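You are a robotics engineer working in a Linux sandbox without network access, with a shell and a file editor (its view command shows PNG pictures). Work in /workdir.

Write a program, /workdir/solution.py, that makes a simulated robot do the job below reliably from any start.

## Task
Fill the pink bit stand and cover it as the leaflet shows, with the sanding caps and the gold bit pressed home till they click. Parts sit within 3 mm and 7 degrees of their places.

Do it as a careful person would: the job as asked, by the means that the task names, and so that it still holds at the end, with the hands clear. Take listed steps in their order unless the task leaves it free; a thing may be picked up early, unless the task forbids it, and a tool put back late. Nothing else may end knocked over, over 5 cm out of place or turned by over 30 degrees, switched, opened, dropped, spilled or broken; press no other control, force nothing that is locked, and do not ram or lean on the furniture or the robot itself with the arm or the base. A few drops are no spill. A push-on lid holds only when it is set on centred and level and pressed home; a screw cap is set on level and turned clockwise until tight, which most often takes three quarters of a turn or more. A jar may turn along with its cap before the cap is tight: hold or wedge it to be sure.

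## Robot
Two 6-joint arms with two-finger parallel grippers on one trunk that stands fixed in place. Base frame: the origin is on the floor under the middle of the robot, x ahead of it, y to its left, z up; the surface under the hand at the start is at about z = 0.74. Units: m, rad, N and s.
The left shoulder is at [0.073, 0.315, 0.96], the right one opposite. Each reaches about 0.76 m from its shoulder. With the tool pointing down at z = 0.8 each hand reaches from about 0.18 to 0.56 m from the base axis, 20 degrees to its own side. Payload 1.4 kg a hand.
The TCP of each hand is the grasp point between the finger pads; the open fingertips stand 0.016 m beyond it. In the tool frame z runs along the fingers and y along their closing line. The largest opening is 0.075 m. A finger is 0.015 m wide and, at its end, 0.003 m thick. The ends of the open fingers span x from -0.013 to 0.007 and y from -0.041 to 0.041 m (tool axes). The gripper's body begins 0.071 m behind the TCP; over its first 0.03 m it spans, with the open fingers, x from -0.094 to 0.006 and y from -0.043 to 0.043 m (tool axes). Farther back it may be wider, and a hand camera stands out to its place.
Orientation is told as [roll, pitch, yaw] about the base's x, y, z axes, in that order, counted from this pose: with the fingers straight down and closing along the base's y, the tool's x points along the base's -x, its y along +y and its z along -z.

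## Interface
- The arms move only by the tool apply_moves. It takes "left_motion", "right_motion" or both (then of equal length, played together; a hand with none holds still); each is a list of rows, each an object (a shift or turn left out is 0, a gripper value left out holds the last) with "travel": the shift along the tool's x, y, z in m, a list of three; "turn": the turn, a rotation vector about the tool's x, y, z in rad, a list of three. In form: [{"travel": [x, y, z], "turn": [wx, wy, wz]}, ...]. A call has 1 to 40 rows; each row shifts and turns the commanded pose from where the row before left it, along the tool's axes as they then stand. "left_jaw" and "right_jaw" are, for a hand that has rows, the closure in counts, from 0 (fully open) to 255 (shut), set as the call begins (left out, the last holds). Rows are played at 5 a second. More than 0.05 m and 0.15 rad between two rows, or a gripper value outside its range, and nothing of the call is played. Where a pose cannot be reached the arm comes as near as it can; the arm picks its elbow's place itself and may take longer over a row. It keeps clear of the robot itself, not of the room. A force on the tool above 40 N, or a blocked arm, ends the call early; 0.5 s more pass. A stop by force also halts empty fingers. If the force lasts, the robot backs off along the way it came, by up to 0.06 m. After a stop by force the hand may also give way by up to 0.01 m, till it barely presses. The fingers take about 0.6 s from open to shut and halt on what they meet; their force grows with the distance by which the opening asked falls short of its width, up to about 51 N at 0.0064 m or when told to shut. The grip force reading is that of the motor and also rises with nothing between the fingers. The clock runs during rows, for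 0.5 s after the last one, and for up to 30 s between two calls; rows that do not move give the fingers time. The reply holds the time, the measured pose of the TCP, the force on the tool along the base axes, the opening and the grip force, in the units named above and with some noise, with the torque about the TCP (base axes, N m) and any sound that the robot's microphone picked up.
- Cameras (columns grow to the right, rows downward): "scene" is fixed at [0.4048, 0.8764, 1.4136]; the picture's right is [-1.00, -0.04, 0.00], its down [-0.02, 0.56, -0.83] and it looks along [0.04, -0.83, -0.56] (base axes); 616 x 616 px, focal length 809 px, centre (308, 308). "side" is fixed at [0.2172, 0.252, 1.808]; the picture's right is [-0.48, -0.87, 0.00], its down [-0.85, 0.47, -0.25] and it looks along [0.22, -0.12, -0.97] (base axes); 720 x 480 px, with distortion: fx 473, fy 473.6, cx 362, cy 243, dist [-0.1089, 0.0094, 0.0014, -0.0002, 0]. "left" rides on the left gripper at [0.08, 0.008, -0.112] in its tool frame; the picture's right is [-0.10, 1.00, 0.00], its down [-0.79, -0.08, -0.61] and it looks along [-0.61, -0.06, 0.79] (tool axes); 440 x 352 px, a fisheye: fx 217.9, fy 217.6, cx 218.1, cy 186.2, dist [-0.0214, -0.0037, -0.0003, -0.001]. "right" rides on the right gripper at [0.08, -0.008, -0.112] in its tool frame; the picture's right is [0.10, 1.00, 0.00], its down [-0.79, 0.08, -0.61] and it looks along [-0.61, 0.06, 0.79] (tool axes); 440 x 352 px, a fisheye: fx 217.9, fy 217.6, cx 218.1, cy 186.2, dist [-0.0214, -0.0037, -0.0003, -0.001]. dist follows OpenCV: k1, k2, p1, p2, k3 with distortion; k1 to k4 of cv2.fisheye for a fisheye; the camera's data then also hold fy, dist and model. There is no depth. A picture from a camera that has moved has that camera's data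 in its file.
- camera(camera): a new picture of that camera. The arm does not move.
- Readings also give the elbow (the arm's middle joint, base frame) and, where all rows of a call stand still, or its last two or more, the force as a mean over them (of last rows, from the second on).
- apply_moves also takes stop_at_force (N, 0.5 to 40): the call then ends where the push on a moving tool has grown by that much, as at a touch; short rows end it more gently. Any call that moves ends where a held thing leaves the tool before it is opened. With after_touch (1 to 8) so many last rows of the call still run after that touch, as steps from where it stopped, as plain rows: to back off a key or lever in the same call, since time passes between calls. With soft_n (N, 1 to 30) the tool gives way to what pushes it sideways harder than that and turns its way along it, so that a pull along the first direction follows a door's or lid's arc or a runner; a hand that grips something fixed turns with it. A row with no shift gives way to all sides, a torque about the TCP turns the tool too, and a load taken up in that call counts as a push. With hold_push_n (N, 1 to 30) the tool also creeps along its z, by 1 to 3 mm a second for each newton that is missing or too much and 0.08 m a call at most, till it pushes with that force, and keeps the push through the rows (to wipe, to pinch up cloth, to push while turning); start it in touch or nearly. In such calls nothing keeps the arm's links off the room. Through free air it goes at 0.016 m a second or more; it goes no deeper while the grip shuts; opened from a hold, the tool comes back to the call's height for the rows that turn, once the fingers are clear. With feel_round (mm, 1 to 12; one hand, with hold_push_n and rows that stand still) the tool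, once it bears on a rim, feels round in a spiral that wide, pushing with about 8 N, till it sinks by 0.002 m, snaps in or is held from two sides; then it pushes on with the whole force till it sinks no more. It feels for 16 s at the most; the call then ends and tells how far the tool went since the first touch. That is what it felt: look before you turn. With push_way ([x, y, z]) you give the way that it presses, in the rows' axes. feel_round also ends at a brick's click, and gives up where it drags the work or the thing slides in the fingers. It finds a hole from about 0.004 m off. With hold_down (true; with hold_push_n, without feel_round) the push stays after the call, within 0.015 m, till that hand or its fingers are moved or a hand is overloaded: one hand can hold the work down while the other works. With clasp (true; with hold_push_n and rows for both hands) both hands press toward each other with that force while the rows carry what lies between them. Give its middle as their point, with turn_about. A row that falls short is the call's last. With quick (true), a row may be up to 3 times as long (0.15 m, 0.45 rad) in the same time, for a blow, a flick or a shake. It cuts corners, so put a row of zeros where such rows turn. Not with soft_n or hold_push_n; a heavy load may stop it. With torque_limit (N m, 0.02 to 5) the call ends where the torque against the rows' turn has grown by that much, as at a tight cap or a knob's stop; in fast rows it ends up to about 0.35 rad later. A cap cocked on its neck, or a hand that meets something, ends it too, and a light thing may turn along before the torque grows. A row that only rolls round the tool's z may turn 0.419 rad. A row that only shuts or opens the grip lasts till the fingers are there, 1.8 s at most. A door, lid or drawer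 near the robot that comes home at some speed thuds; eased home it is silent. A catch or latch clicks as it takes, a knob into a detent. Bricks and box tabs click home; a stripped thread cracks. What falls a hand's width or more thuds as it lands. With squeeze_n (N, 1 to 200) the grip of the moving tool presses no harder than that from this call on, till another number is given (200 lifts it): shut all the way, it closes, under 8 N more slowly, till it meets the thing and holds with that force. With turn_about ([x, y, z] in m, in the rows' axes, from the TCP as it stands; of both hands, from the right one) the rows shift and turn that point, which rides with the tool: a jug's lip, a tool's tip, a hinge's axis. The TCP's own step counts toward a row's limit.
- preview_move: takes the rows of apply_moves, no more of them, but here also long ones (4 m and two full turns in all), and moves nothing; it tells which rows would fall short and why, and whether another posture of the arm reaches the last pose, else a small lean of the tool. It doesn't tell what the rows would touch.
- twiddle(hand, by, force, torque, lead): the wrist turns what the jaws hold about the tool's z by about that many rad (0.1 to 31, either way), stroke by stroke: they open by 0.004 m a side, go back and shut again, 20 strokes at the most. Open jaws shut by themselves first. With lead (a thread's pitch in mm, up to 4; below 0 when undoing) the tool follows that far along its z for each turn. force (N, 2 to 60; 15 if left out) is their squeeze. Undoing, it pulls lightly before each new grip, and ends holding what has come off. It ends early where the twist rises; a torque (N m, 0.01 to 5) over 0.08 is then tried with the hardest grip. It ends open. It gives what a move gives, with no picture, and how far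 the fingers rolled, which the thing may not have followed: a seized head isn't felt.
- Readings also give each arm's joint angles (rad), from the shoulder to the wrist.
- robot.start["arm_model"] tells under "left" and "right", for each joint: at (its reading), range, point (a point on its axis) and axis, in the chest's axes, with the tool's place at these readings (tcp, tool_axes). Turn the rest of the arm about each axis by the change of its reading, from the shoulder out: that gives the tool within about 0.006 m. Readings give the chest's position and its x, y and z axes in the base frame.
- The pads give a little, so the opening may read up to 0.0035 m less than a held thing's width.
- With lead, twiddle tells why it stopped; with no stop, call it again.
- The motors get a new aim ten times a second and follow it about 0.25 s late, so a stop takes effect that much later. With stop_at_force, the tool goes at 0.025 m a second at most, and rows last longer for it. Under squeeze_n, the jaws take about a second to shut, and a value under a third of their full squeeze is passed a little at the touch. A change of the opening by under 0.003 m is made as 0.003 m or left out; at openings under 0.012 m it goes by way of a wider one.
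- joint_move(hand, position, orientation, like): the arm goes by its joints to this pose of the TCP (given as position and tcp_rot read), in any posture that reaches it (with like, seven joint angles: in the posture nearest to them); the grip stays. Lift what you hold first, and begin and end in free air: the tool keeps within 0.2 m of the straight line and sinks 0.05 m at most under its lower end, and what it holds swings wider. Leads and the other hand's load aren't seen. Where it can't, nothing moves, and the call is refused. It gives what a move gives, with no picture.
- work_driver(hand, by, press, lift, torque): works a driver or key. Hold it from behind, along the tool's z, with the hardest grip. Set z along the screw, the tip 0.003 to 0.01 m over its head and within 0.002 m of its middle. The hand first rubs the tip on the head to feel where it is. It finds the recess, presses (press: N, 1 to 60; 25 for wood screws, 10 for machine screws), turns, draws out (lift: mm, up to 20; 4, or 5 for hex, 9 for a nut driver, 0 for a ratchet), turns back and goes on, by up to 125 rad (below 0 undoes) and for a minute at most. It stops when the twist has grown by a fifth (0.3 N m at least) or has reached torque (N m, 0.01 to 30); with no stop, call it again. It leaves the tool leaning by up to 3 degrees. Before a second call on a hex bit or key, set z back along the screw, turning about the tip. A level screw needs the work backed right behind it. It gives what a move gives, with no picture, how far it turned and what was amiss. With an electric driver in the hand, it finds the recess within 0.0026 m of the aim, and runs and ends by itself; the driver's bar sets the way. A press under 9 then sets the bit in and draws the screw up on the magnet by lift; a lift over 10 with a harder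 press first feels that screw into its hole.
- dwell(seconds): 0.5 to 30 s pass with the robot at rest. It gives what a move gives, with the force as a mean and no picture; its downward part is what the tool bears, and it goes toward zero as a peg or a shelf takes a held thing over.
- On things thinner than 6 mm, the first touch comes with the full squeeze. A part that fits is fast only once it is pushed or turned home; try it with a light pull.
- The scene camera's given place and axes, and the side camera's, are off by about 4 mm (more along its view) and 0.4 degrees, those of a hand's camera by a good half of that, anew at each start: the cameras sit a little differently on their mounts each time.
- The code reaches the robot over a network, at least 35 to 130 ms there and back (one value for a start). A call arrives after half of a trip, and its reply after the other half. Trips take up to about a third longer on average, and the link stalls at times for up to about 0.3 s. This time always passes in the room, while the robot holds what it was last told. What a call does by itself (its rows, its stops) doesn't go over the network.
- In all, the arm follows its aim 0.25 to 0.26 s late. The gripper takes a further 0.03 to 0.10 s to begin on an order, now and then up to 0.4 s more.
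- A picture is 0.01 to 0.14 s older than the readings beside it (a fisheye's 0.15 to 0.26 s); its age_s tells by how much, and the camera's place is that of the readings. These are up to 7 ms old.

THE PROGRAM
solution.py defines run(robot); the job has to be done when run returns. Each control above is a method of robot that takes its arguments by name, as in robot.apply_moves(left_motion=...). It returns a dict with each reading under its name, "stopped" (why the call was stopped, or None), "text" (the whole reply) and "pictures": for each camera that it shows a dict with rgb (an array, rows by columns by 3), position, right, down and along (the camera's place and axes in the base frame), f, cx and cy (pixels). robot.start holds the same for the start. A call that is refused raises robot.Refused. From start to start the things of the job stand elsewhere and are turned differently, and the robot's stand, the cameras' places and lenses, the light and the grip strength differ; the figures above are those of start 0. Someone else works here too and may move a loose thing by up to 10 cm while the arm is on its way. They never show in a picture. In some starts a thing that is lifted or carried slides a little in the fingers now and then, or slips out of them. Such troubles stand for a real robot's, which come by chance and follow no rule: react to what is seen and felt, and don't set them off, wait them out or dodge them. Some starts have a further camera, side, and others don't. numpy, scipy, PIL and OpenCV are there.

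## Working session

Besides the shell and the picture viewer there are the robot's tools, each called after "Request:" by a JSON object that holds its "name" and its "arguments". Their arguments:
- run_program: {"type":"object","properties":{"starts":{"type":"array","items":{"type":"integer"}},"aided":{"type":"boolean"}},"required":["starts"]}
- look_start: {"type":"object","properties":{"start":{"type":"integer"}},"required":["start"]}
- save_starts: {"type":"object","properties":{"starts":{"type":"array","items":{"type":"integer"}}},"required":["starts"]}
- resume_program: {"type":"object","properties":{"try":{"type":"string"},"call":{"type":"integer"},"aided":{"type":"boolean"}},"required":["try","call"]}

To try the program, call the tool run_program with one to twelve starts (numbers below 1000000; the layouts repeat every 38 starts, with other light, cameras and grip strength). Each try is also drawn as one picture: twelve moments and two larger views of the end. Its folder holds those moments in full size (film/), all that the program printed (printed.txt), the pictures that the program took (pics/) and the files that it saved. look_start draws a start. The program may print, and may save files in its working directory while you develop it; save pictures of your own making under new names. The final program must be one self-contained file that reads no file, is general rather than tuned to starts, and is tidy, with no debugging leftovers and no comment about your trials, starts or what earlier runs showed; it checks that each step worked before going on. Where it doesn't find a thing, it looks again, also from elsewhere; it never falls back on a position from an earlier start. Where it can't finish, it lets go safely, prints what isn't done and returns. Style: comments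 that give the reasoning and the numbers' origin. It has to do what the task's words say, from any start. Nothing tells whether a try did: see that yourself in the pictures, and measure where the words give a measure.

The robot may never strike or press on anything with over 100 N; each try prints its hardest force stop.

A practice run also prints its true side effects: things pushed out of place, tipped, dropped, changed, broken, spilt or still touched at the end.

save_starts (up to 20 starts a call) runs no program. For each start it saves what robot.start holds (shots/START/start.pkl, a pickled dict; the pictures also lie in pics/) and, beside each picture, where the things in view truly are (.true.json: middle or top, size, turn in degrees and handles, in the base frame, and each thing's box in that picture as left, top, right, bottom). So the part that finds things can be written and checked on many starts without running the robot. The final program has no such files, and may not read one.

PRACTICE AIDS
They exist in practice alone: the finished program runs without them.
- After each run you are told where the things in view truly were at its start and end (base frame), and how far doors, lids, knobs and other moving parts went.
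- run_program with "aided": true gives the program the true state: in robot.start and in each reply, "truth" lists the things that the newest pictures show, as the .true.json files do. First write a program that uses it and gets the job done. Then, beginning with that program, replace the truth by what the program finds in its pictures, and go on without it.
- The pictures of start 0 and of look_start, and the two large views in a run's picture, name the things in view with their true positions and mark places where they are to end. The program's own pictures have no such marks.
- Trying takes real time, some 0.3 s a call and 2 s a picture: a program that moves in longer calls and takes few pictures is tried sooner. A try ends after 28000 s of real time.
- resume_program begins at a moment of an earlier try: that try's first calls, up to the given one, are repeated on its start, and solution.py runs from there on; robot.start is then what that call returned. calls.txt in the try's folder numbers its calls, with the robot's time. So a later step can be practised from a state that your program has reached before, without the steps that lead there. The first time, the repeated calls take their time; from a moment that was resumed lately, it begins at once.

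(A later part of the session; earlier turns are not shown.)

```bash
cd /workdir; cat src/g_parts.py src/i_gauge.py
```

```text
from f_rig import *


# ---------------------------------------------------------------- colours
# Medians from balanced pictures. The first six are what the parts are seen against.

PALETTE = {"wood": (161, 131, 99), "shaded wood": (84, 65, 46), "tray": (72, 77, 80), "shaded tray": (38, 40, 40),
           "stand": (118, 85, 90), "shaded stand": (112, 68, 76), "orange": (171, 82, 29), "blue": (34, 61, 121),
           "green": (44, 103, 53), "yellow": (165, 136, 40), "pink": (158, 89, 109), "white": (171, 160, 154),
           "purple": (63, 40, 78), "red": (124, 38, 36), "cap": (97, 62, 47), "mandrel": (34, 31, 33),
           "gold": (89, 63, 24)}
COLOURS = list(PALETTE)
BACKGROUNDS = 6


def hue_and_light(rgb):
    """Two log ratios, which shading leaves alone, and the log brightness. The 8 tames dark noise."""
    r, g, b = np.moveaxis(np.log(np.asarray(rgb, np.float32) + 8), -1, 0)
    return r - g + 1j * (b - g), np.log(np.mean(rgb, -1, dtype=np.float32) + 8)


def colour_chances(rgb, behind):
    """For each pixel the chance of each colour of the palette; the rest is for none of them. The
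    tray's and the stand's colours count only where behind says that these may show, and shade is
    far likelier on a wall."""
    hue, light = (a[..., None] for a in hue_and_light(rgb))
    centre, level = hue_and_light(list(PALETTE.values()))
    off = (hue - centre) * np.conj(centre) / np.abs(centre)
    # Noise is some 2 grey levels; gloss and blur mostly make a colour paler, not different.
    sideways = 0.025 + 2 * np.exp(-light) + 0.05 * np.abs(centre)
    paler = sideways + 0.12 * np.abs(centre)
    misfit = (off.real / paler) ** 2 + (off.imag / sideways) ** 2 + ((light - level) / 0.42) ** 2
    likely = (1 + misfit / 8) ** -6 / (sideways * paler)
    for colour in ("tray", "stand"):
        likely[..., COLOURS.index(colour)] *= behind[colour]
        likely[..., COLOURS.index("shaded " + colour)] *= behind[colour] * (1 + 5 * behind["wall"])
    return likely / (likely.sum(-1, keepdims=True) + 0.5)


# ---------------------------------------------------------------- the small parts

SHANK, SHANK_RADIUS = 25 * MM, 1.2 * MM
OUTLINE_POINTS, OUTLINE_STEPS = 24, 46


def outlines(profile):
    """A head's silhouette at each angle between its axis and the sight line, as complex numbers (real
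    part toward the top): evenly spaced points and their outward normals."""
    table = []
    for slant in np.linspace(0, np.pi / 2, OUTLINE_STEPS):
        ring = circle(32)[:, :2] * (np.cos(slant), 1)
        points = np.concatenate([ring * r + (z * np.sin(slant), 0) for z, r in profile])
        hull = cv2.convexHull(points.astype(np.float32))[:, 0] @ np.array([1, 1j])
        hull = np.r_[hull, hull[:1]]
        way = np.r_[0, np.cumsum(np.abs(np.diff(hull)))]
        at = np.arange(OUTLINE_POINTS) * way[-1] / OUTLINE_POINTS
        before, here, after = (np.interp((at + d) % way[-1], way, hull) for d in (-0.7 * MM, 0, 0.7 * MM))
        table.append((here, -1j * (after - before) / np.abs(after - before)))
    return np.array(table, np.complex64)


class Part:
    """A bit, a cap or the handpiece. Its place is that of its head's middle, and its axis runs from foot
    to top. The profile has rows of height over the foot and radius; below it a bit has its shank."""

    def __init__(self, name, profile, waist=None):
        self.name, self.colour = name, name.split()[-1]
        self.profile = np.array(profile) * MM
        self.is_cap, self.is_bit = self.colour == "cap", self.profile[0, 0] > 0
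        self.length, self.radius = self.profile.max(0)
        self.middle = (self.profile[0, 0] + self.length) / 2
        self.waist = waist or self.profile[:2, 0].mean() + 3 * MM * self.is_cap      # where it is best held
        self.outlines = outlines(self.profile - (self.middle, 0))
        # Balls along the axis that fill it: offsets from the middle, and radii.
        z = np.linspace(self.profile[0, 0] + 0.6 * self.radius, self.length - 0.7 * self.radius,
                        4 if self.length < 0.06 else 12)
        shank = [(s, SHANK_RADIUS) for s in np.arange(SHANK_RADIUS, SHANK, 4 * MM) if self.is_bit]
        self.beads = np.r_[np.c_[z, np.interp(z, *self.profile.T)], np.reshape(shank, (-1, 2))] - (self.middle, 0)
        # Points on it with which it may rest on something, from the middle.
        rings = [np.c_[r * np.array([(1, 0), (0, 1), (-1, 0), (0, -1)]), [z] * 4] for z, r in self.profile]
        self.skin = np.concatenate(rings + [[(0, 0, z)] for z, _ in shank]) - UP * self.middle
        # Its radius at every millimetre of its height, for the pads. A mandrel has a steel collar.
        self.heights = np.arange(0.5 * MM, self.length, MM)
        self.radii = np.interp(self.heights, *self.profile.T, left=SHANK_RADIUS)
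        if self.colour == "mandrel":
            self.radii[(self.heights > SHANK) & (self.heights < self.profile[0, 0])] = self.radius + 1.2 * MM
        self.centre = self.axis = None                 # None while it is held or lost
        self.last = None                               # where to begin looking for it then

    def point(self, height):
        return self.centre + (height - self.middle) * self.axis

    def frame(self):
        """A frame at its foot, with z along it and y level."""
        level = unit(cross(UP, self.axis) + 1e-9 * EY)
        return frame(np.stack([cross(level, self.axis), level, self.axis], 1), self.point(0))

    def put(self, M):
        self.centre, self.axis = carry(M, UP * self.middle), M[:3, 2]

    def lose(self, near):
        self.last, self.centre, self.axis = near, None, None

    def come_to_rest(self, boxes):
        """Take out a small error in height: it stands or lies on the table, a box or a hole's floor."""
        skin = carry(self.frame(), self.skin + UP * self.middle)
        floor = np.full(len(skin), TABLE)
        for box in boxes:
            top = box.corners()[:, 2].max()
            over = box.distance(skin * (1, 1, 0) + UP * (top - 3 * MM)) < -1.5 * MM
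            floor[over] = np.maximum(floor[over], top - HOLE_DEPTH * (skin[over, 2].min(initial=1) < top - 7 * MM))
        gap = (skin[:, 2] - floor).min()
        if abs(gap) < 2.5 * MM:
            self.centre = self.centre - gap * UP

    def balls(self, M=None):
        M = self.frame() if M is None else M
        return np.c_[carry(M, (self.beads[:, :1] + self.middle) * UP), self.beads[:, 1]]


def make_parts():
    """Profiles in mm, measured from close pictures. The order is the leaflet's."""
    drum = [(25, 6), (42, 6)]
    bullet = [(25, 6), (34, 6), (40, 4.7), (44, 2.9), (47, 0.8)]
    dome = [(25, 6), (37, 6), (40.3, 4.6), (42, 2)]
    profiles = {"orange": drum, "blue": bullet, "green": dome, "yellow": drum, "pink": bullet, "white": dome,
                "small mandrel": [(27.5, 3.3), (36, 3.3), (39, 1.8)],
                "medium mandrel": [(27.5, 4.7), (39.5, 4.7), (43, 2.6)],
                "large mandrel": [(27.5, 6.2), (44, 6.2), (48, 3.5)],
                "small cap": [(0, 4.8), (13, 4.8), (14.6, 3.3)],
                "medium cap": [(0, 6.3), (16.7, 6.3), (19, 4.2)],
                "large cap": [(0, 7.8), (21, 7.8), (24, 5.3)],
                "purple": [(29, 6), (43, 6)],
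                "red": [(24.5, 6.5), (34.5, 6.5), (38.7, 5.2), (41, 2.5)],
                "gold": [(25, 3.3), (38, 3.3), (40, 2)]}
    parts = {name: Part(name, profile) for name, profile in profiles.items()}
    return dict(parts, handpiece=Part("handpiece", [(0, 9.7), (76, 9.7), (92, 6), (93, 5), (106, 5)], 62 * MM))


def backdrop(boxes, eye, points):
    """For an image of points: how far along the sight lines the nearest box is met (1 = at the
    point), and where the tray, the stand and an upright wall of theirs may show."""
    depth = np.full(points.shape[:2], 9, np.float32)
    behind = {colour: np.zeros(depth.shape, np.uint8) for colour in ("tray", "stand")}
    wall = np.zeros(depth.shape, np.uint8)
    for box in boxes:
        entry = box.entry(eye, points)
        nearer = entry < depth
        depth[nearer] = entry[nearer]
        wall[nearer] = box.local(eye + depth[nearer, None] * (points[nearer] - eye))[:, 2] < box.high[2] - 0.2 * MM
        if box.colour:
            behind[box.colour] |= cv2.dilate(np.uint8(entry < np.inf), np.ones((7, 7), np.uint8))
    behind["wall"] = cv2.dilate(wall, np.ones((3, 3), np.uint8))
    return depth, behind


def colour_peaks(views, boxes, colour, low, high, count):
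    """The places between two corners at which the views agree on a small patch of a colour."""
    step = 2.5 * MM
    cells = np.stack(np.meshgrid(*(np.arange(a, b, step, np.float32) for a, b in zip(low, high)), indexing="ij"), -1)
    votes, weight = np.zeros((2,) + cells.shape[:3], np.float32)
    for view in views:
        if "colours" not in view.shared:
            pixels = view.eye + view.rays(np.stack(np.indices(view.free.shape)[::-1], -1))
            depth, behind = backdrop(boxes, view.eye, pixels)
            chances = colour_chances(cv2.GaussianBlur(view.rgb, (0, 0), 0.7), behind)
            seen = np.where(chances.max(-1) > 0.4, chances.argmax(-1), -1)
            view.shared["colours"] = np.dstack([seen, depth]).astype(np.float32)
        if view.shared.get("region") != (*low, *high):
            uv, distance = view.project(cells), norm(cells - view.eye)
            seen, depth = np.moveaxis(view.read(uv, view.shared["colours"], cv2.INTER_NEAREST), -1, 0)
            w = (distance < depth) * view.shows(uv) * np.minimum(0.2 / distance, 1.2) ** 2
            view.shared.update(region=(*low, *high), cells=(seen.astype(np.int8), w.astype(np.float32)))
        seen, w = view.shared["cells"]
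        weight += w
        votes += w * (seen == COLOURS.index(colour))
    share = votes / (weight + 0.5)
    # A head stands out from what is round it; a wall of the same colour does not.
    score = ndimage.gaussian_filter(share, 0.9) - ndimage.gaussian_filter(share, (4, 4, 0))
    top = np.argwhere((score == ndimage.maximum_filter(score, 7)) & (score > 0.1))
    top = top[np.argsort(-score[tuple(top.T)])][:count]
    return [(score[tuple(i)], cells[tuple(i)].astype(float)) for i in top]


class Patches:
    """What some views show round one point, each redrawn as by a plain camera that looks straight at
    it. Places in a patch are complex numbers."""
    HALF, PITCH = 64, 0.7 * MM

    def __init__(self, views, point, colour, boxes, balls, most=6):
        steps = np.arange(-self.HALF, self.HALF + 1) * self.PITCH
        near = slice(self.HALF - 14, self.HALF + 15)
        self.boxes = [box for box in boxes if box.distance(point) < 0.08]
        self.balls = balls[norm(balls[:, :3] - point) < 0.05]
        found = []
        for view in views:
            if not view.shows(view.project(point + 8 * MM * np.r_[np.eye(3), -np.eye(3)])).any():
                continue
            sight, distance = unit(point - view.eye), norm(point - view.eye)
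            axes = np.array([*across(sight), sight])
            plane = point + steps[None, :, None] * axes[0] + steps[:, None, None] * axes[1]
            uv = view.project(plane)
            depth, behind = backdrop(self.boxes, view.eye, plane)
            depth *= distance * view.shows(uv)
            worth = np.mean(depth[near, near] > distance - 3 * MM) * min(0.17 / distance, 1.2) ** 2
            found.append((worth, view, axes, distance, uv, depth, behind))
        found = [f for f in sorted(found, key=lambda f: -f[0])[:most] if f[0] > 0.02]
        self.views = [f[1] for f in found]
        self.axes = np.reshape([f[2] for f in found], (-1, 3, 3))
        self.eyes = np.reshape([view.eye for view in self.views], (-1, 3))
        distance = np.array([f[3] for f in found])
        self.focal, self.weight = distance / self.PITCH, np.minimum(0.17 / distance, 1.2) ** 2
        self.origin = self.HALF + 1j * (self.HALF + len(steps) * np.arange(len(found)))
        if found:
            rgb = np.concatenate([f[1].read(f[4], how=cv2.INTER_CUBIC) for f in found]).clip(0)
            depth = np.concatenate([f[5] for f in found]).astype(np.float32)
            behind = {name: np.concatenate([f[6][name] for f in found]) for name in behind}
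            chances = colour_chances(cv2.GaussianBlur(rgb, (0, 0), 0.6), behind)
            # Another part's colour may lie in front of this one, so it tells less against it.
            own = chances[..., COLOURS.index(colour)]
            evidence = 1.3 * own - 0.3 - 0.7 * chances[..., :BACKGROUNDS].sum(-1)
            self.head = np.dstack([cv2.GaussianBlur(evidence.astype(np.float32), (0, 0), 0.8), depth])
            self.shank, self.wall = np.dstack([np.log(rgb + 20), depth]), behind["wall"].astype(np.float32)

    def project(self, points):
        """Places and depths of points (..., 3) in all patches (..., patches)."""
        c = np.einsum("vij,...j->...vi", self.axes, points) - np.einsum("vij,vj->vi", self.axes, self.eyes)
        return self.origin + self.focal * (c[..., 0] + 1j * c[..., 1]) / c[..., 2], c[..., 2]

    def read(self, image, places):
        uv = np.ascontiguousarray(places, np.complex64).view(np.float32).reshape(len(places), -1, 2)
        return cv2.remap(image, uv, None, cv2.INTER_LINEAR).reshape(places.shape + (-1,))

    def judge(self, part, centres, axes):
        """For each pose: the head's contrast summed over the views, the shank's (for a cap: its
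        mouth's), and how much of the head's outline is in sight."""
        at, depth = self.project(centres)
        run = self.project(centres + MM * axes)[0] - at + 1e-9
        scale = self.focal / depth
        sine, along = np.minimum(np.abs(run) / (MM * scale), 1), scale * run / np.abs(run)
        table = part.outlines[np.round(np.arcsin(sine) / (np.pi / 2) * (OUTLINE_STEPS - 1)).astype(int)]
        rim, normal = (table[:, :, k] * along[..., None].astype(np.complex64) for k in (0, 1))
        offsets = np.array([-2.2, -0.8, 0.8, 2.2], np.float32) * np.float32(MM)
        got = self.read(self.head, (at[..., None] + rim)[..., None] + normal[..., None] * offsets)
        shows = got[..., 1:3, 1] > depth[..., None, None] - 0.6 * part.radius
        shows = shows[..., 0] & shows[..., 1]
        contrast = (got[..., 0] @ np.array([0.2, 0.3, -0.3, -0.2], np.float32) - 0.3) * shows
        head, visible = contrast.mean(2) @ self.weight, shows.mean(2) @ self.weight

        if part.is_cap:              # the open end has a dark hollow, and the closed one has none
            near = np.where(np.sum(axes[:, None] * (centres[:, None] - self.eyes), -1) > 0, -1, 1)
            end = at + near * part.middle * sine * along
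            cosine = np.sqrt(1 - sine * sine)
            spots = 0.5 * part.radius * np.r_[0, np.exp(1j * np.arange(6) * np.pi / 3)]
            spots = end[..., None] + (spots.real * cosine[..., None] + 1j * spots.imag) * along[..., None]
            wall = (at - near * 0.5 * part.radius * cosine * along)[..., None] + 0.5j * part.radius * along[..., None] * [-1, 0, 1]
            got, body = self.read(self.shank, spots), self.read(self.shank, wall)[..., :3].mean((-1, -2))
            hollow = np.clip((body - np.sort(got[..., :3].mean(-1), -1)[..., 1] - 0.35) / 0.3, -1, 1)
            shows = (got[..., 0, 3] > depth - part.length) * (cosine > 0.4) * (sine > 0.3)
            return head, 0.12 * (-near * hollow * shows) @ self.weight, visible

        # A shank mirrors the room and has no colour of its own: it is a line unlike both its sides.
        # It ends at the foot, which tells it from the long lines that edges and shadows make.
        heights = np.r_[-8, -4, 2:23:4] * MM - part.middle
        place, deep = self.project(centres[:, None] + heights[:, None] * axes[:, None])
        got = self.read(self.shank, place[..., None] + 1j * along[:, None, :, None] * np.array([-2.4, 0, 2.4]) * MM)
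        sides = [np.abs(got[..., 1, :3] - got[..., k, :3]) @ np.ones(3, np.float32) / 3 for k in (0, 2)]
        shows = (got[..., 1, 3] > deep - MM) & (got[..., 0, 3] > 0) & (got[..., 2, 3] > 0)
        darker = got[..., 1, 1] < np.minimum(got[..., 0, 1], got[..., 2, 1])
        shows &= ~(darker & (self.read(self.wall, place)[..., 0] > 0.5))       # a low wall is a dark line, too
        shows &= np.abs(heights)[:, None] * sine[:, None] > -table[:, None, :, 0].real.min(-1) + 1.5 * MM
        line = (np.tanh(np.minimum(*sides) / 0.2) - np.r_[0, 0, [0.35] * 6][:, None]) * np.r_[-1, -1, [1.3] * 6][:, None]
        return head, ((line * shows).mean(1) * sine) @ self.weight, visible


def unrest(part, centres, axes, boxes, balls):
    """What speaks against poses of a part at rest: it is sunk into the table, a box or another part,
    it floats, or it is neither flat nor upright. An upright bit's shank may be in a hole."""
    level = unit(cross(axes, UP + 1e-6 * EX))
    points = centres[:, None] + part.skin @ np.stack([cross(axes, level), level, axes], 1)
    clear = np.min([points[..., 2] - TABLE] + [box.distance(points) for box in boxes], 0)
    shank = ~part.skin[:, :2].any(1)
    in_hole = (axes[:, 2] > 0.9) & np.any(shank & (clear < -2 * MM), 1)
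    gap = np.where(in_hole[:, None] & shank, points[..., 2] - (TABLE + TRAY_TOP - HOLE_DEPTH), clear).min(1)
    lean = np.arccos(np.clip(np.abs(axes[:, 2]), 0, 1))
    askew = np.minimum(np.minimum(lean, np.pi / 2 - lean) / (15 * DEG), 1)
    beads = centres[:, None] + part.beads[:, :1] * axes[:, None]
    overlap = part.beads[:, 1:] + balls[:, 3] - norm(beads[:, :, None] - balls[:, :3])
    return (np.maximum(-gap - MM, 0) / (20 * MM) + np.clip(overlap.max((1, 2), initial=0) / (25 * MM) - 0.03, 0, 0.2)
            + np.clip((gap - MM) / (60 * MM), 0, 0.08) + 0.03 * askew
            + (axes[:, 2] < -0.8) * (0.02 if part.is_cap else 0.1) - 0.06 * in_hole)


class Fit:
    """The best pose of a part in some patches, found by breeding: the best poses of each round have
    children that differ from them by less and less."""

    def __init__(self, part, patches, centre, axis, shift, turn):
        self.centre, self.axis = centre, axis
        self.score, self.quality, self.line, self.visible, self.merit = -1, 0, 0, 0, 0
        if not patches.views:
            return
        wide, total = turn > 0.5, patches.weight.sum()
        centres, axes = np.array([centre]), np.array([axis])
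        rounds = 11 if wide else 7
        for k, (ds, dt) in enumerate(zip(np.geomspace(shift, 0.12 * MM, rounds), np.geomspace(turn, 0.012, rounds))):
            n = (900 if k == 0 else 360) if wide else 200
            parent = np.arange(n) % len(centres)
            size = RANDOM.uniform(0.3, 1.3, (n, 1))
            new = unit(axes[parent] + size * dt * RANDOM.normal(size=(n, 3)))
            if wide and k == 0:
                new[::2] = unit(new[::2] * (1, 1, 0.05))
            if wide and k < 7:                           # a head alone hardly tells its ends apart
                new[RANDOM.random(n) < 0.3] *= -1
            centres = np.r_[centres, centres[parent] + size * ds * RANDOM.normal(size=(n, 3))]
            axes = np.r_[axes, new]
            head, line, visible = patches.judge(part, centres, axes)
            score = (head + 0.6 * line) / total - unrest(part, centres, axes, patches.boxes, patches.balls)
            best = np.argsort(-score)[:max((40 if wide else 24) - 4 * k, 6)]
            centres, axes = centres[best], axes[best]
        i = best[0]
        self.centre, self.axis, self.score, self.visible = centres[0], axes[0], score[i], visible[i]
        self.quality, self.line = head[i] / (visible[i] + 0.1) + 0.3, line[i] / total
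        self.merit = self.score * total / (0.7 * visible[i] + 0.3 * total + 0.05) + 0.3
from h_plan import *


# ---------------------------------------------------------------- a part in the fingers
# The pads centre a part between them, but where it sits along and across them, and at what slant,
# only a look from the side tells. One hand shows it to the other over the bare end of the table.

GAUGE_POINT = np.array([0.29, 0, 0.92])
# The fingers' side view (mm, x and z in the tool's frame), a mean over many such pictures.
STRAIGHT_SIDE = np.array([(6.5, 8), (6.5, -30)]) * MM
FLARE_SIDE = np.array([(-14.0, 6), (-16, 4), (-23, -4), (-30, -12), (-37.6, -20)]) * MM
STEEL = unit([-1, 0, 1])           # metal may be darker or brighter than the wood, but is never as red


def gauge_poses(arms, hand):
    """Poses of the hand that shows and the hand that looks, whose camera sights along the closing line."""
    side = 1 if hand == "left" else -1
    showing = placed(tool_axes(0, 35 * DEG, -side * 50 * DEG), GAUGE_POINT, (0.008, 0, 0.014))
    eye = GAUGE_POINT + 0.125 * showing[:3, 1] * np.sign(showing[2, 1])
    looking = placed(tool_axes(-side * 30 * DEG, -32 * DEG, side * 35 * DEG), eye, arms[OTHER[hand]].true_mount[:3, 3])
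    return showing, looking


def finger_sides(eye, opening):
    """Outline of both fingers from the side: at each height, the outermost of their four edges."""
    edges = []
    for corners, outward in ((STRAIGHT_SIDE, EX), (FLARE_SIDE, -EX)):
        z = np.linspace(corners[0, 1], corners[-1, 1], 21)
        x, y = np.interp(-z, -corners[:, 1], corners[:, 0]), opening / 2 + np.interp(z, FINGER_Z, FINGER_THICK)
        four = np.array([np.stack([x, v + 0 * z, z], 1) for v in (-y, -opening / 2, opening / 2, y)])
        tangent = unit(np.gradient(four[1], axis=0))
        normal = unit(cross(tangent, four[1] - eye))
        normal *= np.sign(normal @ outward)[:, None]
        outermost = np.sum(unit(four - eye) * normal, -1).argmax(0)
        edges.append(Edges(four[outermost, np.arange(len(z))], tangent, normal, -LIGHT))
    return Edges(*Edges.join(edges).fields()[:4])


def part_sides(part, eye):
    """Outline of a part (in its own frame, as is the eye) that is seen from the side, against wood."""
    sideways = unit(cross(UP, eye))
    nearward = cross(sideways, UP)
    steel = part.heights < part.profile[0, 0]
    colour = np.array(PALETTE[part.colour], float)
    weight = np.where(steel[:, None], STEEL, tint(colour, WOOD) if part.colour == "gold" else unit(colour - WOOD))
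    slope = np.gradient(part.radii, part.heights)
    even = np.abs(slope) < 0.7
    edges = [Edges(part.heights[:, None] * UP + side * part.radii[:, None] * sideways,
                   unit(UP + side * slope[:, None] * sideways), side * sideways, weight).only(even) for side in (-1, 1)]
    # Of the foot's circle the half shows that lies outermost as the eye sees it.
    c = np.linspace(-0.6, 0.6, 9)[:, None]
    foot = part.radii[0] * (c * sideways - np.sign(eye[2]) * np.sqrt(1 - c * c) * -nearward)
    return Edges.join([Edges(*Edges.join(edges).fields()[:4]), Edges(foot, sideways, -UP, weight[0])])


def side_view(view, tool, opening):
    """The other hand's picture less the fingers, with its pose in their frame; None if they are not found."""
    view = view.seen_from(tool)
    fingers = finger_sides(view.eye, opening)
    shift, _ = best_shift(view, fingers, 22)
    middle = fingers.point.mean(0)
    first = view.rays(view.project(middle) + shift) * norm(middle - view.eye) + view.eye - middle
    spread = np.diag([5 * MM, 3 * MM, 5 * MM, 0.012, 0.03, 0.012]) ** 2
    motion, _, agreeing = register(view, fingers, spread, np.r_[first, 0, 0, 0], 5)
    if agreeing.mean() < 0.55:
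        return None
    view = view.seen_from(motion).without(hand_clouds(np.eye(4), opening)[:4], 2)
    view.shared = {}
    return view


def rounding(view, cap, held):
    """How much is missing at the corners of the end that is taken for a cap's foot, as a share of
    its radius squared, twice: 0 to 0.02 for the square open end, 0.1 for the closed one."""
    local = view.seen_from(held)
    along, aside = np.arange(-2, 3.6, 0.25) * MM, np.linspace(-1, 1, 41) * (cap.radius + 0.8 * MM)
    red = local.read(local.project(along[:, None, None] * UP + aside[:, None] * unit(cross(UP, local.eye))))[..., 0]
    covered = np.clip((red[0].mean() - red) / (red[0].mean() - red[-4:, 12:-12].mean()), 0, 1)
    width, middle = covered.mean(1), covered[:, 14:-14].mean(1)
    return np.sum(middle * width[-3:].mean() / middle[-3:].mean() - width) * 0.25 * MM / cap.radius


def gauge(view, part, expected):
    """How much of a held part's outline is found in a side view, and its frame in the tool's frame.
    It may have slid, swung about the middle of the grip, or been taken the other way round."""
    flip = frame(rot(EY * np.pi), UP * 2 * part.middle)
    pivot, tries = np.array([0, 0, 0.008]), []
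    for start, doubt in [(expected, 0)] + [(expected @ flip, 20)] * part.is_bit:
        for swing in np.arange(-42, 43, 3) * DEG:
            M = frame(rot(EY * swing), pivot) @ frame(None, -pivot) @ start
            local = view.seen_from(M)
            shift, votes = best_shift(local, part_sides(part, local.eye), 14)
            ray = view.rays(view.project(M[:3, 3]) + shift)
            tries.append((votes - 6 * abs(swing) - doubt, frame(M[:3, :3], view.eye - ray * view.eye[1] / ray[1])))
    M = max(tries, key=lambda t: t[0])[1]
    local = view.seen_from(M)
    edges = part_sides(part, local.eye)
    in_plane = np.kron(np.eye(2), M[:3, :3].T) * [1.5 * MM, 1e-5, 1.5 * MM, 1e-4, 0.06, 1e-4]
    motion, _, agreeing = register(local, edges, in_plane @ in_plane.T, reach=5)
    seen, M = local.shows(local.project(carry(motion, edges.point))).sum(), M @ motion
    return agreeing.sum() / (seen + 3), M @ flip if part.is_cap and rounding(view, part, M) > 0.06 else M
```

```bash
cd /workdir; cat src/h_plan.py
```

```text
from g_parts import *


# ---------------------------------------------------------------- planning a grasp
# Each way to do a step gets a risk, a rough chance of trouble, and the least risky is taken.
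# A bit that lies flat can be carried straight to its hole only if it happens to point the right
# way: the hand has to lean back by 35 degrees to take it and forward by 55 to stand it up. Any other
# is first laid out on the bare end of the table, pointing that way.

SPINS = np.arange(0, 360, 10) * DEG
SLANTS = np.arange(-35, 66, 5) * DEG       # those at which a hand can hold a part upright
THUMB = np.array([0.0018, 0, TIP])         # the middle of the shut fingertips
LET_GO = 6 * MM                            # the jaws open by this much to release a part


class Plan:
    """A hand at a pose, open by so much, round a part of that width whose frame in the tool's is held."""

    def __init__(self, risk=np.inf, hand=None, pose=None, opening=None, held=None, width=None):
        self.risk, self.hand, self.pose, self.opening, self.held, self.width = risk, hand, pose, opening, held, width


def held_frames(slant, skew, height, x, depth):
    """Frames of a part in the tool's. slant is the angle from the fingers' direction to its foot, toward
    the camera, and skew its angle to the pads; the point at that height of its axis is at (x, 0, depth)."""
    M = spin(1, slant + np.pi) @ spin(0, skew)
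    M[..., :3, 3] = np.stack(np.broadcast_arrays(x, 0, depth), -1) - np.asarray(height)[..., None] * M[..., :3, 2]
    return M


def slant_of(held):
    return np.arctan2(-held[..., 0, 2], -held[..., 2, 2])


def nearness(clearance):
    """Risk of passing a thing this closely, when place and motion are each good to a millimetre."""
    return np.where(clearance > 0, 0.25 * np.exp(-np.maximum(clearance, 0) / (1.4 * MM)), 0.25 - clearance / (12 * MM))


def pose_risks(arm, poses, opening, fixed, loose, lifts=(0,)):
    """Risk of having a hand in each pose, and at some heights over it, among things that give way
    and things that do not. What cannot be done at all has a risk over 1, which grows with the fault."""
    opening = np.broadcast_to(opening, len(poses))
    height = height_of_hand(poses, opening)
    risk = 0.15 * nearness(height) + np.maximum(-height, 0) / (3 * MM) + 8 * np.maximum(poses[:, 2, 2] + 0.42, 0)
    hopeful = risk < 3
    risk[~hopeful] += 2
    at = np.flatnonzero(hopeful)
    raised = np.repeat(poses[None, at], len(lifts), 0)
    raised[..., 2, 3] += np.array(lifts)[:, None]
    free = leeway(arm.angles(raised[::max(len(lifts) - 1, 1)], 1)).min(0)
    risk[at] += 0.04 * np.exp(-np.maximum(free, 0) / 0.15) + 10 * np.clip(0.07 - free, 0, 0.2)
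    at, raised = at[free > -0.1], raised[:, free > -0.1]
    hard, soft = (room.clearance(raised.reshape(-1, 4, 4), np.tile(opening[at], len(lifts)), 0.008)
                  .reshape(len(lifts), -1).min(0) for room in (fixed, loose))
    risk[at] += 0.7 * nearness(hard) + np.maximum(-hard, 0) / (4 * MM) + nearness(soft)
    return risk


def way_down(part):
    """Heights over a grasp or a goal at which the hand is checked; from the last it is clear of the part."""
    return np.array([0, 0.15, 0.35, 0.65, 1]) * max(0.034, 0.65 * part.length)


def grip_risks(part, slant, skew, height, x, depth):
    """How surely the pads close on a part: (risk, its frame once they have squared it, its width)."""
    by_ends = np.abs(skew) > 55 * DEG
    held = held_frames(slant, np.sign(skew) * by_ends * np.pi / 2, height, x, depth)
    inside = within_pad(carry_all(held, part.heights[:, None] * UP))
    # The pads may meet what lies up to 1.5 mm outside them, and can count on what is as far inside.
    radius = np.where(inside > -1.5 * MM, part.radii, 0).max(1)
    inside = np.where(part.radii > radius[:, None] - 0.4 * MM, inside, -0.01)
    length, deepest = np.clip(inside / (1.5 * MM), 0, 1).sum(1), inside.max(1)
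    balls = part.balls(np.eye(4))
    fouled = (balls[:, 3] - finger_distance(carry_all(held, balls[:, :3]), 2 * radius[:, None] + MM)).max(1)
    by_sides = 0.2 * np.exp(-length / 3) + np.maximum(fouled, 0) / (4 * MM) + 0.03 * (radius < 2 * MM) + 0.22 * skew ** 2
    ends = within_pad(carry_all(held_frames(slant, skew, height, x, depth), np.outer([0, part.length], UP))).min(1)
    deepest = np.where(by_ends, ends, deepest)
    risk = np.where(by_ends, (0.04 if part.is_cap else 0.14) + 0.3 * (np.abs(skew) - np.pi / 2) ** 2, by_sides)
    risk += 0.35 * np.exp(-np.maximum(deepest, 0) / (1.3 * MM)) + np.maximum(-deepest, 0) / (3 * MM)
    held[by_ends, 1, 3] = -held[by_ends, 1, 2] * part.length / 2
    return risk, held, np.where(by_ends, part.length, 2 * radius)


def goal_plan(arm, goal, held, width, fixed, loose, lifts):
    """Poses and risks, for every turn about its axis, of bringing a part in some holds to its goal."""
    poses = goal @ spin(2, SPINS) @ inverse_all(held)[..., None, :, :]
    fixed, loose = fixed.near(goal[:3, 3], 0.3), loose.near(goal[:3, 3], 0.3)
    risks = pose_risks(arm, poses.reshape(-1, 4, 4), width + LET_GO, fixed, loose, lifts)
    return poses, risks.reshape(poses.shape[:-2])


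def goal_risks(arm, part, goal, fixed, loose):
    """What each slant risks at the goal. The more a hand leans, the more it slips sideways as it pushes."""
    held = held_frames(SLANTS, 0 * SLANTS, part.waist + 0 * SLANTS, 0, 0.011)
    risks = goal_plan(arm, goal, held, 2 * part.radius, fixed, loose, way_down(part)[::4])[1]
    return risks.min(1) + 0.04 * SLANTS ** 2


def laying_rise(slant):
    """The least angle at which a part held at this slant can be let go over the table."""
    middle = np.where(slant > 0, 100 * DEG, -80 * DEG)
    return np.maximum(np.abs(slant - middle) - 45 * DEG, 0)


def breed(risks_of, genes, low, high, scale):
    """The least risky genes within bounds: the best of each round have children that differ from them
    by less and less."""
    for k, size in enumerate(np.geomspace(1, 0.1, 9)):
        risks = risks_of(genes)
        order = np.argsort(risks)[:max(40 - 6 * k, 5)]
        shape = (170, len(scale))
        changes = size * scale * RANDOM.normal(size=shape) * (RANDOM.random(shape) < 0.6)
        genes = np.r_[genes[order], np.clip(np.resize(genes[order], shape) + changes, low, high)]
    return risks[order[0]], genes[:1]


def hopeful(arm, poses, most=600):
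    """Most poses drawn at random are plainly out of the question; these are the numbers of the best."""
    keep = np.flatnonzero((poses[:, 2, 2] < -0.42) & (height_of_hand(poses, 0.02) > -5 * MM))
    return keep[np.argsort(-np.minimum(leeway(arm.angles(poses[keep], 1)), 0.07), kind="stable")[:most]]


def best_grasp(arm, hand, part, onward, fixed, loose, tried=()):
    """The least risky way for a hand to take a part. onward gives what each slant risks at the goal;
    with None the part is only to be laid down elsewhere. tried are poses that failed."""
    M = part.frame()
    fixed, loose = fixed.near(part.centre, 0.22), loose.near(part.centre, 0.22)

    def poses_of(genes):
        return M @ spin(2, genes[:, 5]) @ inverse_all(held_frames(*genes[:, :5].T))

    def risks_of(genes):
        slant, skew, poses = genes[:, 0], genes[:, 1], poses_of(genes)
        risk, held, width = grip_risks(part, *genes[:, :5].T)
        risk += pose_risks(arm, poses, np.minimum(width + genes[:, 6], WIDE_OPEN), fixed, loose, way_down(part))
        if onward is None:
            risk += 0.12 * laying_rise(slant_of(held)) * (np.abs(skew) < 55 * DEG)
        else:                              # its foot has to stand out, and the head must not swing
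            risk += np.interp(slant, SLANTS, onward) + (width < 3 * MM)
            risk += 0.1 * np.clip(1 + within_pad(held[:, :3, 3]) / (4 * MM), 0, 3)
        for pose in tried:
            risk += 0.1 * np.exp(-np.abs(poses - pose)[:, :3].reshape(len(poses), -1).sum(1) / 0.8)
        return risk

    # Genes: slant, skew, height, x, depth, turn about the part's axis, and what the jaws open beyond it.
    low = np.array([-4, -np.pi / 2, 2 * MM, -6 * MM, 3 * MM, -4, 4 * MM])
    high = np.array([4, np.pi / 2, part.length - 2 * MM, 5 * MM, 15.5 * MM, 4, 24 * MM])
    if onward is not None:
        low[:3] = SLANTS[0], 0, max(part.profile[0, 0] + 2 * MM, part.waist - 10 * MM)
        high[:3] = SLANTS[-1], 0, min(high[2], part.waist + 10 * MM)
    genes = RANDOM.uniform(low, high, (5000, 7))
    genes[:, 3:5] = RANDOM.uniform((-1 * MM, 10 * MM), (3 * MM, 14 * MM), (len(genes), 2))
    if onward is None:
        genes[::3, 1] *= 0.2
        genes[1::3, 1:3] = np.c_[np.sign(genes[1::3, 1]) * np.pi / 2, 0 * genes[1::3, 1] + part.length / 2]
    genes = genes[hopeful(arm, poses_of(genes))]
    if not len(genes):
        return Plan()
    risk, best = breed(risks_of, genes, low, high, np.array([0.2, 0.2, 3 * MM, 1.5 * MM, 1.5 * MM, 0.2, 4 * MM]))
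    _, held, width = grip_risks(part, *best[:, :5].T)
    return Plan(risk, hand, poses_of(best)[0], min(width[0] + best[0, 6], WIDE_OPEN), held[0], width[0])


def hand_room(arm, pose):
    """A shut hand and its arm as obstacles for the other, with a margin for the errors of both arms."""
    fingers = np.c_[carry(pose, SHUT_HAND), np.where(SHUT_HAND[:, 2] > -0.01, 4 * MM, 8 * MM)]
    return Room([Box(box.low - 0.016, box.high + 0.016, None, pose) for box in HAND_BOXES],
                [fingers, arm_balls(arm, arm.angles(pose))[:6]])


def best_pin(arm, hand, tray, part, fixed, loose):
    """How shut fingertips can hold the tray down while the other hand pulls a bit out of it."""
    base, block = TRAY_BOXES
    bit = carry(inverse(tray), part.centre)[:2]
    # The other hand needs a funnel of room over the bit, leaning toward its own shoulder.
    up = np.arange(0, 0.16, 0.012)[:, None]
    lean = unit((SHOULDER[OTHER[hand]] - SHOULDER[hand]) / 0.6 + 3 * UP)
    funnel = Room([], [np.c_[part.centre + up * lean, 8 * MM + 0.5 * up]])

    def poses_of(genes):
        x, y, azimuth, tilt, roll = genes.T
        poses = placed(tool_axes(azimuth, tilt) @ spin(2, roll), carry(tray, np.c_[x, y, 0 * x]), THUMB)
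        poses[:, 2, 3] += TRAY_TOP + 4 * MM - (carry_all(poses, SHUT_HAND[:12])[..., 2].min(1) - TABLE)
        return poses

    def risks_of(genes):
        poses, away = poses_of(genes), genes[:, :2] - bit
        # The tray would tip about the edge beyond the fingertips, which have the shorter lever.
        lever = (np.where(away > 0, base.high[:2], base.low[:2]) - genes[:, :2]) / (away + 1e-9)
        return (pose_risks(arm, poses, 0, fixed, loose, (0, 0.008, 0.02, 0.04)) + 0.1 / lever.min(1)
                + 0.05 * genes[:, 3] ** 2 + 10 * (0.015 - funnel.clearance(poses, 0, 0.015)))

    # Genes: x and y on the tray, azimuth, tilt, and the roll about the fingers.
    ahead = bearing(hand, part.centre)
    low = np.r_[block.low[:2] + 9 * MM, ahead - 1.2, 0, -2]
    high = np.r_[block.high[:2] - 9 * MM, ahead + 1.2, 62 * DEG, 2]
    genes = RANDOM.uniform(low, high, (6000, 5))
    genes = genes[hopeful(arm, poses_of(genes))]
    risk, best = breed(risks_of, genes, low, high, np.array([8 * MM, 8 * MM, 0.15, 0.08, 0.2]))
    return Plan(risk, hand, poses_of(best)[0], 0)


def lying_frames(part, places, headings, rise):
    """Frames of a part with its middle over the places, rising by an angle, just clear of the table."""
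    turns = spin(2, headings) @ spin(1, np.pi / 2 - rise)
    middles = places + UP * (0.8 * MM - (part.skin @ turns[0, 2, :3]).min())
    return placed(np.tile(turns, (len(places), 1, 1)), np.repeat(middles, len(turns), 0), UP * part.middle)


def best_lay(arms, grasp, part, onward, fixed, loose):
    """Where to lay a held part so that a hand can take it leaning back: (plan, the part's frame).
    onward gives, by hand, what that risks at the goal."""
    side = 1 if grasp.hand == "left" else -1
    places = grid([0.27, 0.31, 0.35], side * np.arange(-0.1, 0.46, 0.05), TABLE).reshape(-1, 3)
    headings = np.arange(0, 360, 20) * DEG
    flat = lying_frames(part, places, headings, 0)
    leaning = flat @ inverse(held_frames(55 * DEG, 0, part.waist, 0, 0.0135))
    later = np.min([risk + pose_risks(arms[hand], leaning, 0.025, fixed, loose) for hand, risk in onward.items()], 0)
    # It should lie well apart from all else, so that it is easy to see and may roll a little.
    beads = carry_all(flat, part.balls(np.eye(4))[:, :3])
    later = np.minimum(later, 1) + 0.3 * np.exp(-np.minimum(fixed.distance(beads), loose.distance(beads)).min(1) / 0.025)
    order = np.argsort(later + 0.03 * RANDOM.random(len(later)))[:100]
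    best, opening = (Plan(), None), min(grasp.width + LET_GO, WIDE_OPEN)
    for rise in np.array([0, 25, -25, 50, -50]) * DEG:           # let go at an angle, it falls over by itself
        if 0.12 * abs(rise) + later[order].min() < best[0].risk:
            frames = lying_frames(part, places, headings, rise)[order]
            poses = (frames[:, None] @ spin(2, SPINS) @ inverse(grasp.held)).reshape(-1, 4, 4)
            drop = np.maximum(1.5 * MM - height_of_hand(poses, opening), 0)
            poses[:, 2, 3] += drop
            risks = pose_risks(arms[grasp.hand], poses, opening, fixed, loose) + drop / (80 * MM) + 0.12 * abs(rise)
            risks += np.repeat(later[order], len(SPINS))
            i = risks.argmin()
            if risks[i] < best[0].risk:
                best = Plan(risks[i], grasp.hand, poses[i], opening, grasp.held, grasp.width), frames[i // len(SPINS)]
    return best
```

```bash
cd /workdir; cat src/j_scene.py
```

```text
from i_gauge import *


# ---------------------------------------------------------------- what is where

LANDMARK_BOXES = {"tray": TRAY_BOXES, "stand": STAND_BOXES + [CUP_BOX], "plate": [PLATE_BOX, HOLDER_BOX],
                  "cover": [COVER_BOX, KNOB_BOX]}
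# The leaflet leans back at the table's far side. Until things are found, all the middle is kept off.
FAR_SIDE = Box((0, -0.7, -0.1), (0.3, 0.7, 0.4), None, frame(rot(EY * 25 * DEG), (0.66, 0, TABLE)))
# The robot keeps its hands off its own plinth and shoulders; this is that reach, plus 15 mm.
OWN_BODY = [Box((-1, -0.46, 0), (0.195, 0.46, 0.885)), Box((-1, -0.38, 0), (0.12, 0.38, 1.3))]
UNSEEN = {"tray": Box((0.3, -0.1, 0), (0.8, 0.6, 0.80)), "stand": Box((0.3, -0.4, 0), (0.8, 0.3, 0.80)),
          "plate": Box((0.45, -0.5, 0), (0.8, -0.05, 0.855)), "cover": Box((0.3, -0.55, 0), (0.8, -0.05, 0.83))}
FAIR_FIT = 0.3                     # true parts score some 0.6 to 1, shadows and prints less


def best_pose(part, patches, seed, starts):
    """Fit a part from a wide search and from some likely poses; then try it the other way round."""
    tries = [Fit(part, patches, centre, axis, 1.5 * MM, 0.2) for centre, axis in starts]
    if seed is not None:
        tries.append(Fit(part, patches, seed, UP, 3 * MM, 2))
    best = max(tries, key=lambda fit: fit.score)
    flipped = Fit(part, patches, best.centre, -best.axis, 1.5 * MM, 0.25)
    return max(best, flipped, key=lambda fit: fit.score)


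def find_parts(views, boxes, parts, low, high, taken, ghosts):
    """Poses for parts of one colour between two corners, as {part: fit}. taken are balls that other
    parts fill; ghosts are places where the fingers found nothing."""
    colour = parts[0].colour
    seeds = [p.centre for p in parts if p.centre is not None]
    peaks = colour_peaks(views, boxes, colour, low, high, 9 if colour == "mandrel" else len(parts) + 2)
    for score, peak in peaks:
        if score > 0.3 * peaks[0][0] and all(norm(peak - seed) > 7 * MM for seed in seeds):
            seeds.append(peak)
    places = []
    for seed in seeds:
        patches, fits = Patches(views, seed, colour, boxes, taken), {}
        for part in sorted(parts, key=lambda p: "medium" not in p.name):
            # Standing on end is so narrow a niche that a wide search may pass it by.
            starts = [(seed, UP)] + [(f.centre, f.axis) for f in fits.values()][:1]
            starts += [(p.centre, p.axis) for p in parts if p.centre is seed]
            fits[part] = fit = best_pose(part, patches, seed if part.is_cap or not fits else None, starts)
            fit.merit -= 0.12 * sum(norm(fit.centre - ghost) < 8 * MM for ghost in ghosts)
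            if fit.merit < FAIR_FIT - 0.12:
                break
        places.append(fits)
    kept = []
    for fits in sorted(places, key=lambda fits: -max(f.merit for f in fits.values())):
        best = max(fits.values(), key=lambda f: f.merit)
        if best.merit > FAIR_FIT and np.all(norm(taken[:, :3] - best.centre) > taken[:, 3] + 2 * MM):
            kept.append(fits)
            taken = np.r_[taken, [np.r_[best.centre, 6 * MM]]]
    merit = np.array([[fits[p].merit if p in fits else 0 for fits in kept] for p in parts]).reshape(len(parts), -1)
    merit[merit < FAIR_FIT - 0.05] = 0
    return {parts[i]: kept[j][parts[i]] for i, j in zip(*linear_sum_assignment(-merit)) if merit[i, j] > 0}


def find_collet(views, guess, reach):
    """The handpiece's top, a bright ring round a dark hole: (their contrast, its middle). One view
    tells nothing of the distance, which then stays as guessed."""
    for step, half in ((0.7 * MM, reach), (0.2 * MM, 0.8 * MM)):
        steps = np.arange(-half, half + step / 2, step)
        if len(views) == 1:
            shifts = grid(steps, steps, 0)[..., :2] @ np.array(across(unit(guess - views[0].eye)))
        else:
            shifts = np.stack(np.meshgrid(steps, steps, steps[np.abs(steps) < 3 * MM]), -1)
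        cells = guess + shifts.reshape(-1, 1, 3)
        score = np.zeros(len(cells))
        for view in views:
            uv = view.project(cells + np.r_[0.7 * MM * circle(4), 3.7 * MM * circle(12)])
            light = np.log(view.read(uv).mean(-1) + 20)
            score += (np.sort(light[:, 4:])[:, :8].mean(1) - light[:, :4].mean(1)) * view.shows(uv).all(1)
        guess = cells[score.argmax(), 0]
    return score.max() / max(len(views), 1), guess


CLOSE, WIDE = (0.15, 0.18, 0.22), (0.25, 0.29, 0.33)       # distances to look from
SPOTS = grid([0.3, 0.45, 0.6], np.arange(-0.45, 0.5, 0.18), TABLE + 0.01).reshape(-1, 3)     # views that span the table
USUAL = {"tray": (0.48, 0.2), "stand": (0.47, 0), "plate": (0.54, -0.28), "cover": (0.48, -0.3)}   # where to look first
HAZE = Box((0.33, -0.7, 0), (0.9, 0.7, TABLE + 0.025))     # a hand that only looks stays over whatever may lie there


class Scene:
    """What is known of the things on the table, and the looking that keeps it true."""

    def __init__(self, rig):
        self.rig, self.tracker, self.parts = rig, rig.tracker, make_parts()
        self.seats = {}                    # for each part that is in its place, its frame in the stand's
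        self.loads = dict.fromkeys(HANDS, NO_LOAD)
        self.ghosts = []
        self.surveyed = None               # where the tray was when all round it was last looked over
        self.marks = ("stand",)            # the landmarks that tell where the stand is

    def boxes(self, *but):
        return [box.at(self.tracker.body(name)) for name in self.tracker.anchor if name not in but
                for box in LANDMARK_BOXES[name]]

    def balls(self, *but):
        return np.concatenate([NO_LOAD] + [p.balls() for p in self.parts.values()
                                           if p.centre is not None and p not in but])

    def fixed(self, *but):
        boxes = self.boxes(*but)
        unseen = [box for name, box in UNSEEN.items() if name not in self.tracker.anchor or
                  name == "tray" and self.surveyed is None]
        return Room(boxes + unseen + OWN_BODY + [FAR_SIDE], map(box_balls, boxes))

    def loose(self, *but):
        return Room([], [self.balls(*but)])

    def room(self, *but):
        return Room(self.fixed(*but).boxes, [self.balls(*but)])

    def stow(self, hand):
        if gap(self.rig.pose(hand), PARKED[hand])[0] > 0.04:
            self.rig.travel(hand, PARKED[hand], self.room(), self.loads[hand])

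    def look(self, hand, marks=("tray", "stand")):
        covers = [ball_cloud(balls) for p in self.parts.values() if p.centre is not None
                  for balls in np.split(p.balls(), [4] if p.is_bit else [])]       # head and shank apart
        covers += [carry(self.rig.pose(h), ball_cloud(load)) for h, load in self.loads.items() if 0 < len(load) < 20]
        view = self.rig.look(hand, marks, covers)
        for name, seat in self.seats.items():
            self.parts[name].put(self.tracker.body("stand") @ seat)
        if "plate" in view.marks and self.parts["handpiece"].last is None and "handpiece" not in self.seats:
            self.parts["handpiece"].put(self.tracker.body("plate") @ frame(None, HOLDER))
        DEV.view(view, self)  #DEV
        return view

    def scan(self, target, count, distances=CLOSE, marks=("tray", "stand"), hand=None, steep=52 * DEG, jaw=0.004):
        """Pictures of a point from some clear, near and unlike places."""
        rig = self.rig
        hand = hand or ("left" if target[1] > 0 else "right")
        if not len(self.loads[OTHER[hand]]):
            self.stow(OTHER[hand])
        room = self.room()
        room.boxes.append(HAZE)
        poses, sight = rig.viewpoints(hand, target, room, distances)
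        if not len(poses):
            poses, sight = rig.viewpoints(hand, target, room, WIDE)
        if not len(poses):
            return []
        lines = target - sight[:, None] * np.geomspace(0.08, 0.6, 10)[:, None]
        hidden = np.any(self.room("cover").near(target, 0.2).distance(lines) < MM, 1)
        way, postures = unit(sight), rig.arms[hand].angles(poses)
        worth = (-1.2 * np.log(norm(sight)) - 0.7 * hidden - 0.7 * np.abs(np.arcsin(-way[:, 2]) - steep)
                 + 0.15 * RANDOM.random(len(poses)))
        views, novelty = [], np.ones(len(poses))
        for _ in range(count + 3):
            i = np.argmax(worth + 1.3 * novelty - 0.08 * np.abs(postures - rig.q[hand]).max(1))
            novelty = np.minimum(novelty, angle(way, way[i]))
            if attempt(rig.travel, hand, poses[i], room, NO_LOAD, jaw):
                views.append(self.look(hand, marks))
            if len(views) == count:
                break
        return views

    def spots(self, near):
        return SPOTS[np.argsort(norm(SPOTS[:, :2] - near[:2]))]

    def find_landmark(self, name, hand=None, **options):
        """Two pictures of a landmark from afar, at first where it was or usually is, then anywhere."""
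        first = self.tracker.body(name)[:3, 3] if name in self.tracker.anchor else np.r_[USUAL[name], TABLE]
        marks = [m for m in LANDMARKS if m == name or m in ("tray", *self.marks) and m in self.tracker.anchor]
        for spot in [first, first, *self.spots(first)]:
            views = self.scan(spot, 2, WIDE, marks, hand if spot is first else None, 60 * DEG, **options)
            if any(name in view.marks for view in views):
                return views
        raise Setback("the " + name + " is not to be seen")

    def survey(self):
        """Find everything. The first pictures are taken with open jaws, which place the cameras."""
        for hand in HANDS:
            self.stow(hand)
        views = self.find_landmark("tray", "left", jaw=WIDE_OPEN) + self.find_landmark("stand", "left", jaw=WIDE_OPEN)
        for name in ("stand", "plate", "cover"):
            self.find_landmark(name, "right", jaw=WIDE_OPEN)
        self.survey_parts(views)

    def survey_parts(self, views=()):
        """The parts are in the tray or spilt round it."""
        middle = self.tracker.body("tray")[:3, 3] + UP * 0.015
        views = [*views, *self.scan(middle, 6, (0.18, 0.2, 0.23), hand="left")]
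        self.update([view for view in views if "tray" in view.marks], middle, 0.19)
        self.surveyed = self.tracker.body("tray")

    def update(self, views, centre, reach, wanted=None):
        """Take in what some views show within reach of a point. The rings have the bits' colours."""
        views = [view.without([carry(self.tracker.body("stand"), hole + 0.009 * circle(12))
                               for hole in HOLES.values()], 0) for view in views]
        boxes = self.boxes("cover")
        low, high = np.r_[centre[:2] - reach, TABLE + 3 * MM], np.r_[centre[:2] + reach, TABLE + 0.06]
        for colour in COLOURS[BACKGROUNDS:]:
            group = [p for p in self.parts.values() if p.colour == colour and p.name not in self.seats
                     and (p.centre is None or norm((p.centre - centre)[:2]) < reach - 0.01)]
            doubtful = [p for p in group if p.centre is None or p is wanted or not self.unmoved(p, views, boxes)]
            if doubtful:
                found = find_parts(views, boxes, group, low, high, self.balls(*group), self.ghosts)
                for part in group:
                    if part in found:
                        part.centre, part.axis = found[part].centre, found[part].axis
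                        part.axis = UP if part.axis[2] > np.cos(14 * DEG) else part.axis
                        part.come_to_rest(boxes)
                        DEV.fit(part, found[part], self)  #DEV
                    elif part.centre is not None:
                        DEV.log("lost", part.name)  #DEV
                        part.lose(part.centre)

    def unmoved(self, part, views, boxes):
        fit = Fit(part, Patches(views, part.centre, part.colour, boxes, NO_LOAD), part.centre, part.axis, MM, 0.05)
        return fit.visible < 0.4 or fit.merit > FAIR_FIT + 0.1 and norm(fit.centre - part.centre) < 2.5 * MM

    def locate(self, part):
        """Look afresh at a part and its neighbours; search the table if it is not where it was."""
        near = next(p for p in (part.centre, part.last, self.tracker.body("tray")[:3, 3]) if p is not None)
        for spot in [near, near, *self.spots(near)]:
            if part.centre is None:
                self.update(self.scan(spot, 4 if spot is near else 3, (0.2, 0.23, 0.26)), spot, 0.15)
            if part.centre is not None:
                self.update(self.scan(part.centre, 3), part.centre, 0.06, part)
            if not alike(self.surveyed, self.tracker.body("tray")):        # and so has what was in it
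                self.survey_parts()
                continue
            if part.centre is not None:
                return
        raise Setback("the " + part.name + " is not to be found")

    def locate_collet(self, top, reach):
        """The middle of the handpiece's top, from steep views."""
        marks = self.marks if "handpiece" in self.seats else ("tray", "stand", "plate")
        for _ in range(2):
            contrast, found = find_collet(self.scan(top, 3, CLOSE, marks, "right", 75 * DEG), top, reach)
            DEV.log("collet", round(contrast, 2), (found - top) / MM)  #DEV
            if contrast > 0.2:
                return found
        raise Setback("the handpiece's top is not to be seen")

    def recheck(self, part, hand):
        """From over a part, just before the hand goes down: by how much it lies off, as this hand sees it."""
        view = self.look(hand)
        if part.colour not in PALETTE:
            return np.zeros(3)
        patches = Patches([view], part.centre, part.colour, self.boxes("cover"), NO_LOAD)
        if not patches.views:
            return np.zeros(3)
        steps = np.arange(-4, 4.1, 0.4) * MM
        shifts = grid(steps, steps, 0).reshape(-1, 3)
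        head, _, visible = patches.judge(part, part.centre + shifts, np.tile(part.axis, (len(shifts), 1)))
        quality = head / (visible + 0.05) + 0.3
        i = np.argmax(quality - (norm(shifts) / (10 * MM)) ** 2)
        DEV.log("recheck", round(quality[i], 2), round(visible[i] / patches.weight[0], 2), shifts[i] / MM, view.marks)  #DEV
        if visible[i] < 0.6 * patches.weight[0]:
            return np.zeros(3)
        if quality[i] < 0.12:
            raise Setback("the " + part.name + " is no longer where it was")
        return 0.7 * shifts[i] * (quality[i] > FAIR_FIT)

    def seat_error(self, part, seat, views):
        """How far a part is from a seat in the stand (its frame there), or None if it is not about."""
        goal = self.tracker.body("stand") @ seat
        centre, boxes = carry(goal, UP * part.middle), self.boxes("cover")
        patches = Patches(views, centre, part.colour, boxes, NO_LOAD)
        fit = max((Fit(part, patches, centre + UP * h, UP, 1.2 * MM, 0.06) for h in (0, 5 * MM)), key=lambda f: f.score)
        DEV.log("seat", part.name, round(fit.merit, 2), round(fit.quality, 2), round(fit.visible, 2), (fit.centre - centre) / MM, round(angle(fit.axis, UP) / DEG))  #DEV
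        if fit.quality > FAIR_FIT and norm((fit.centre - centre)[:2]) < 4 * MM and fit.axis[2] > 0.9:
            return fit.centre - centre
```

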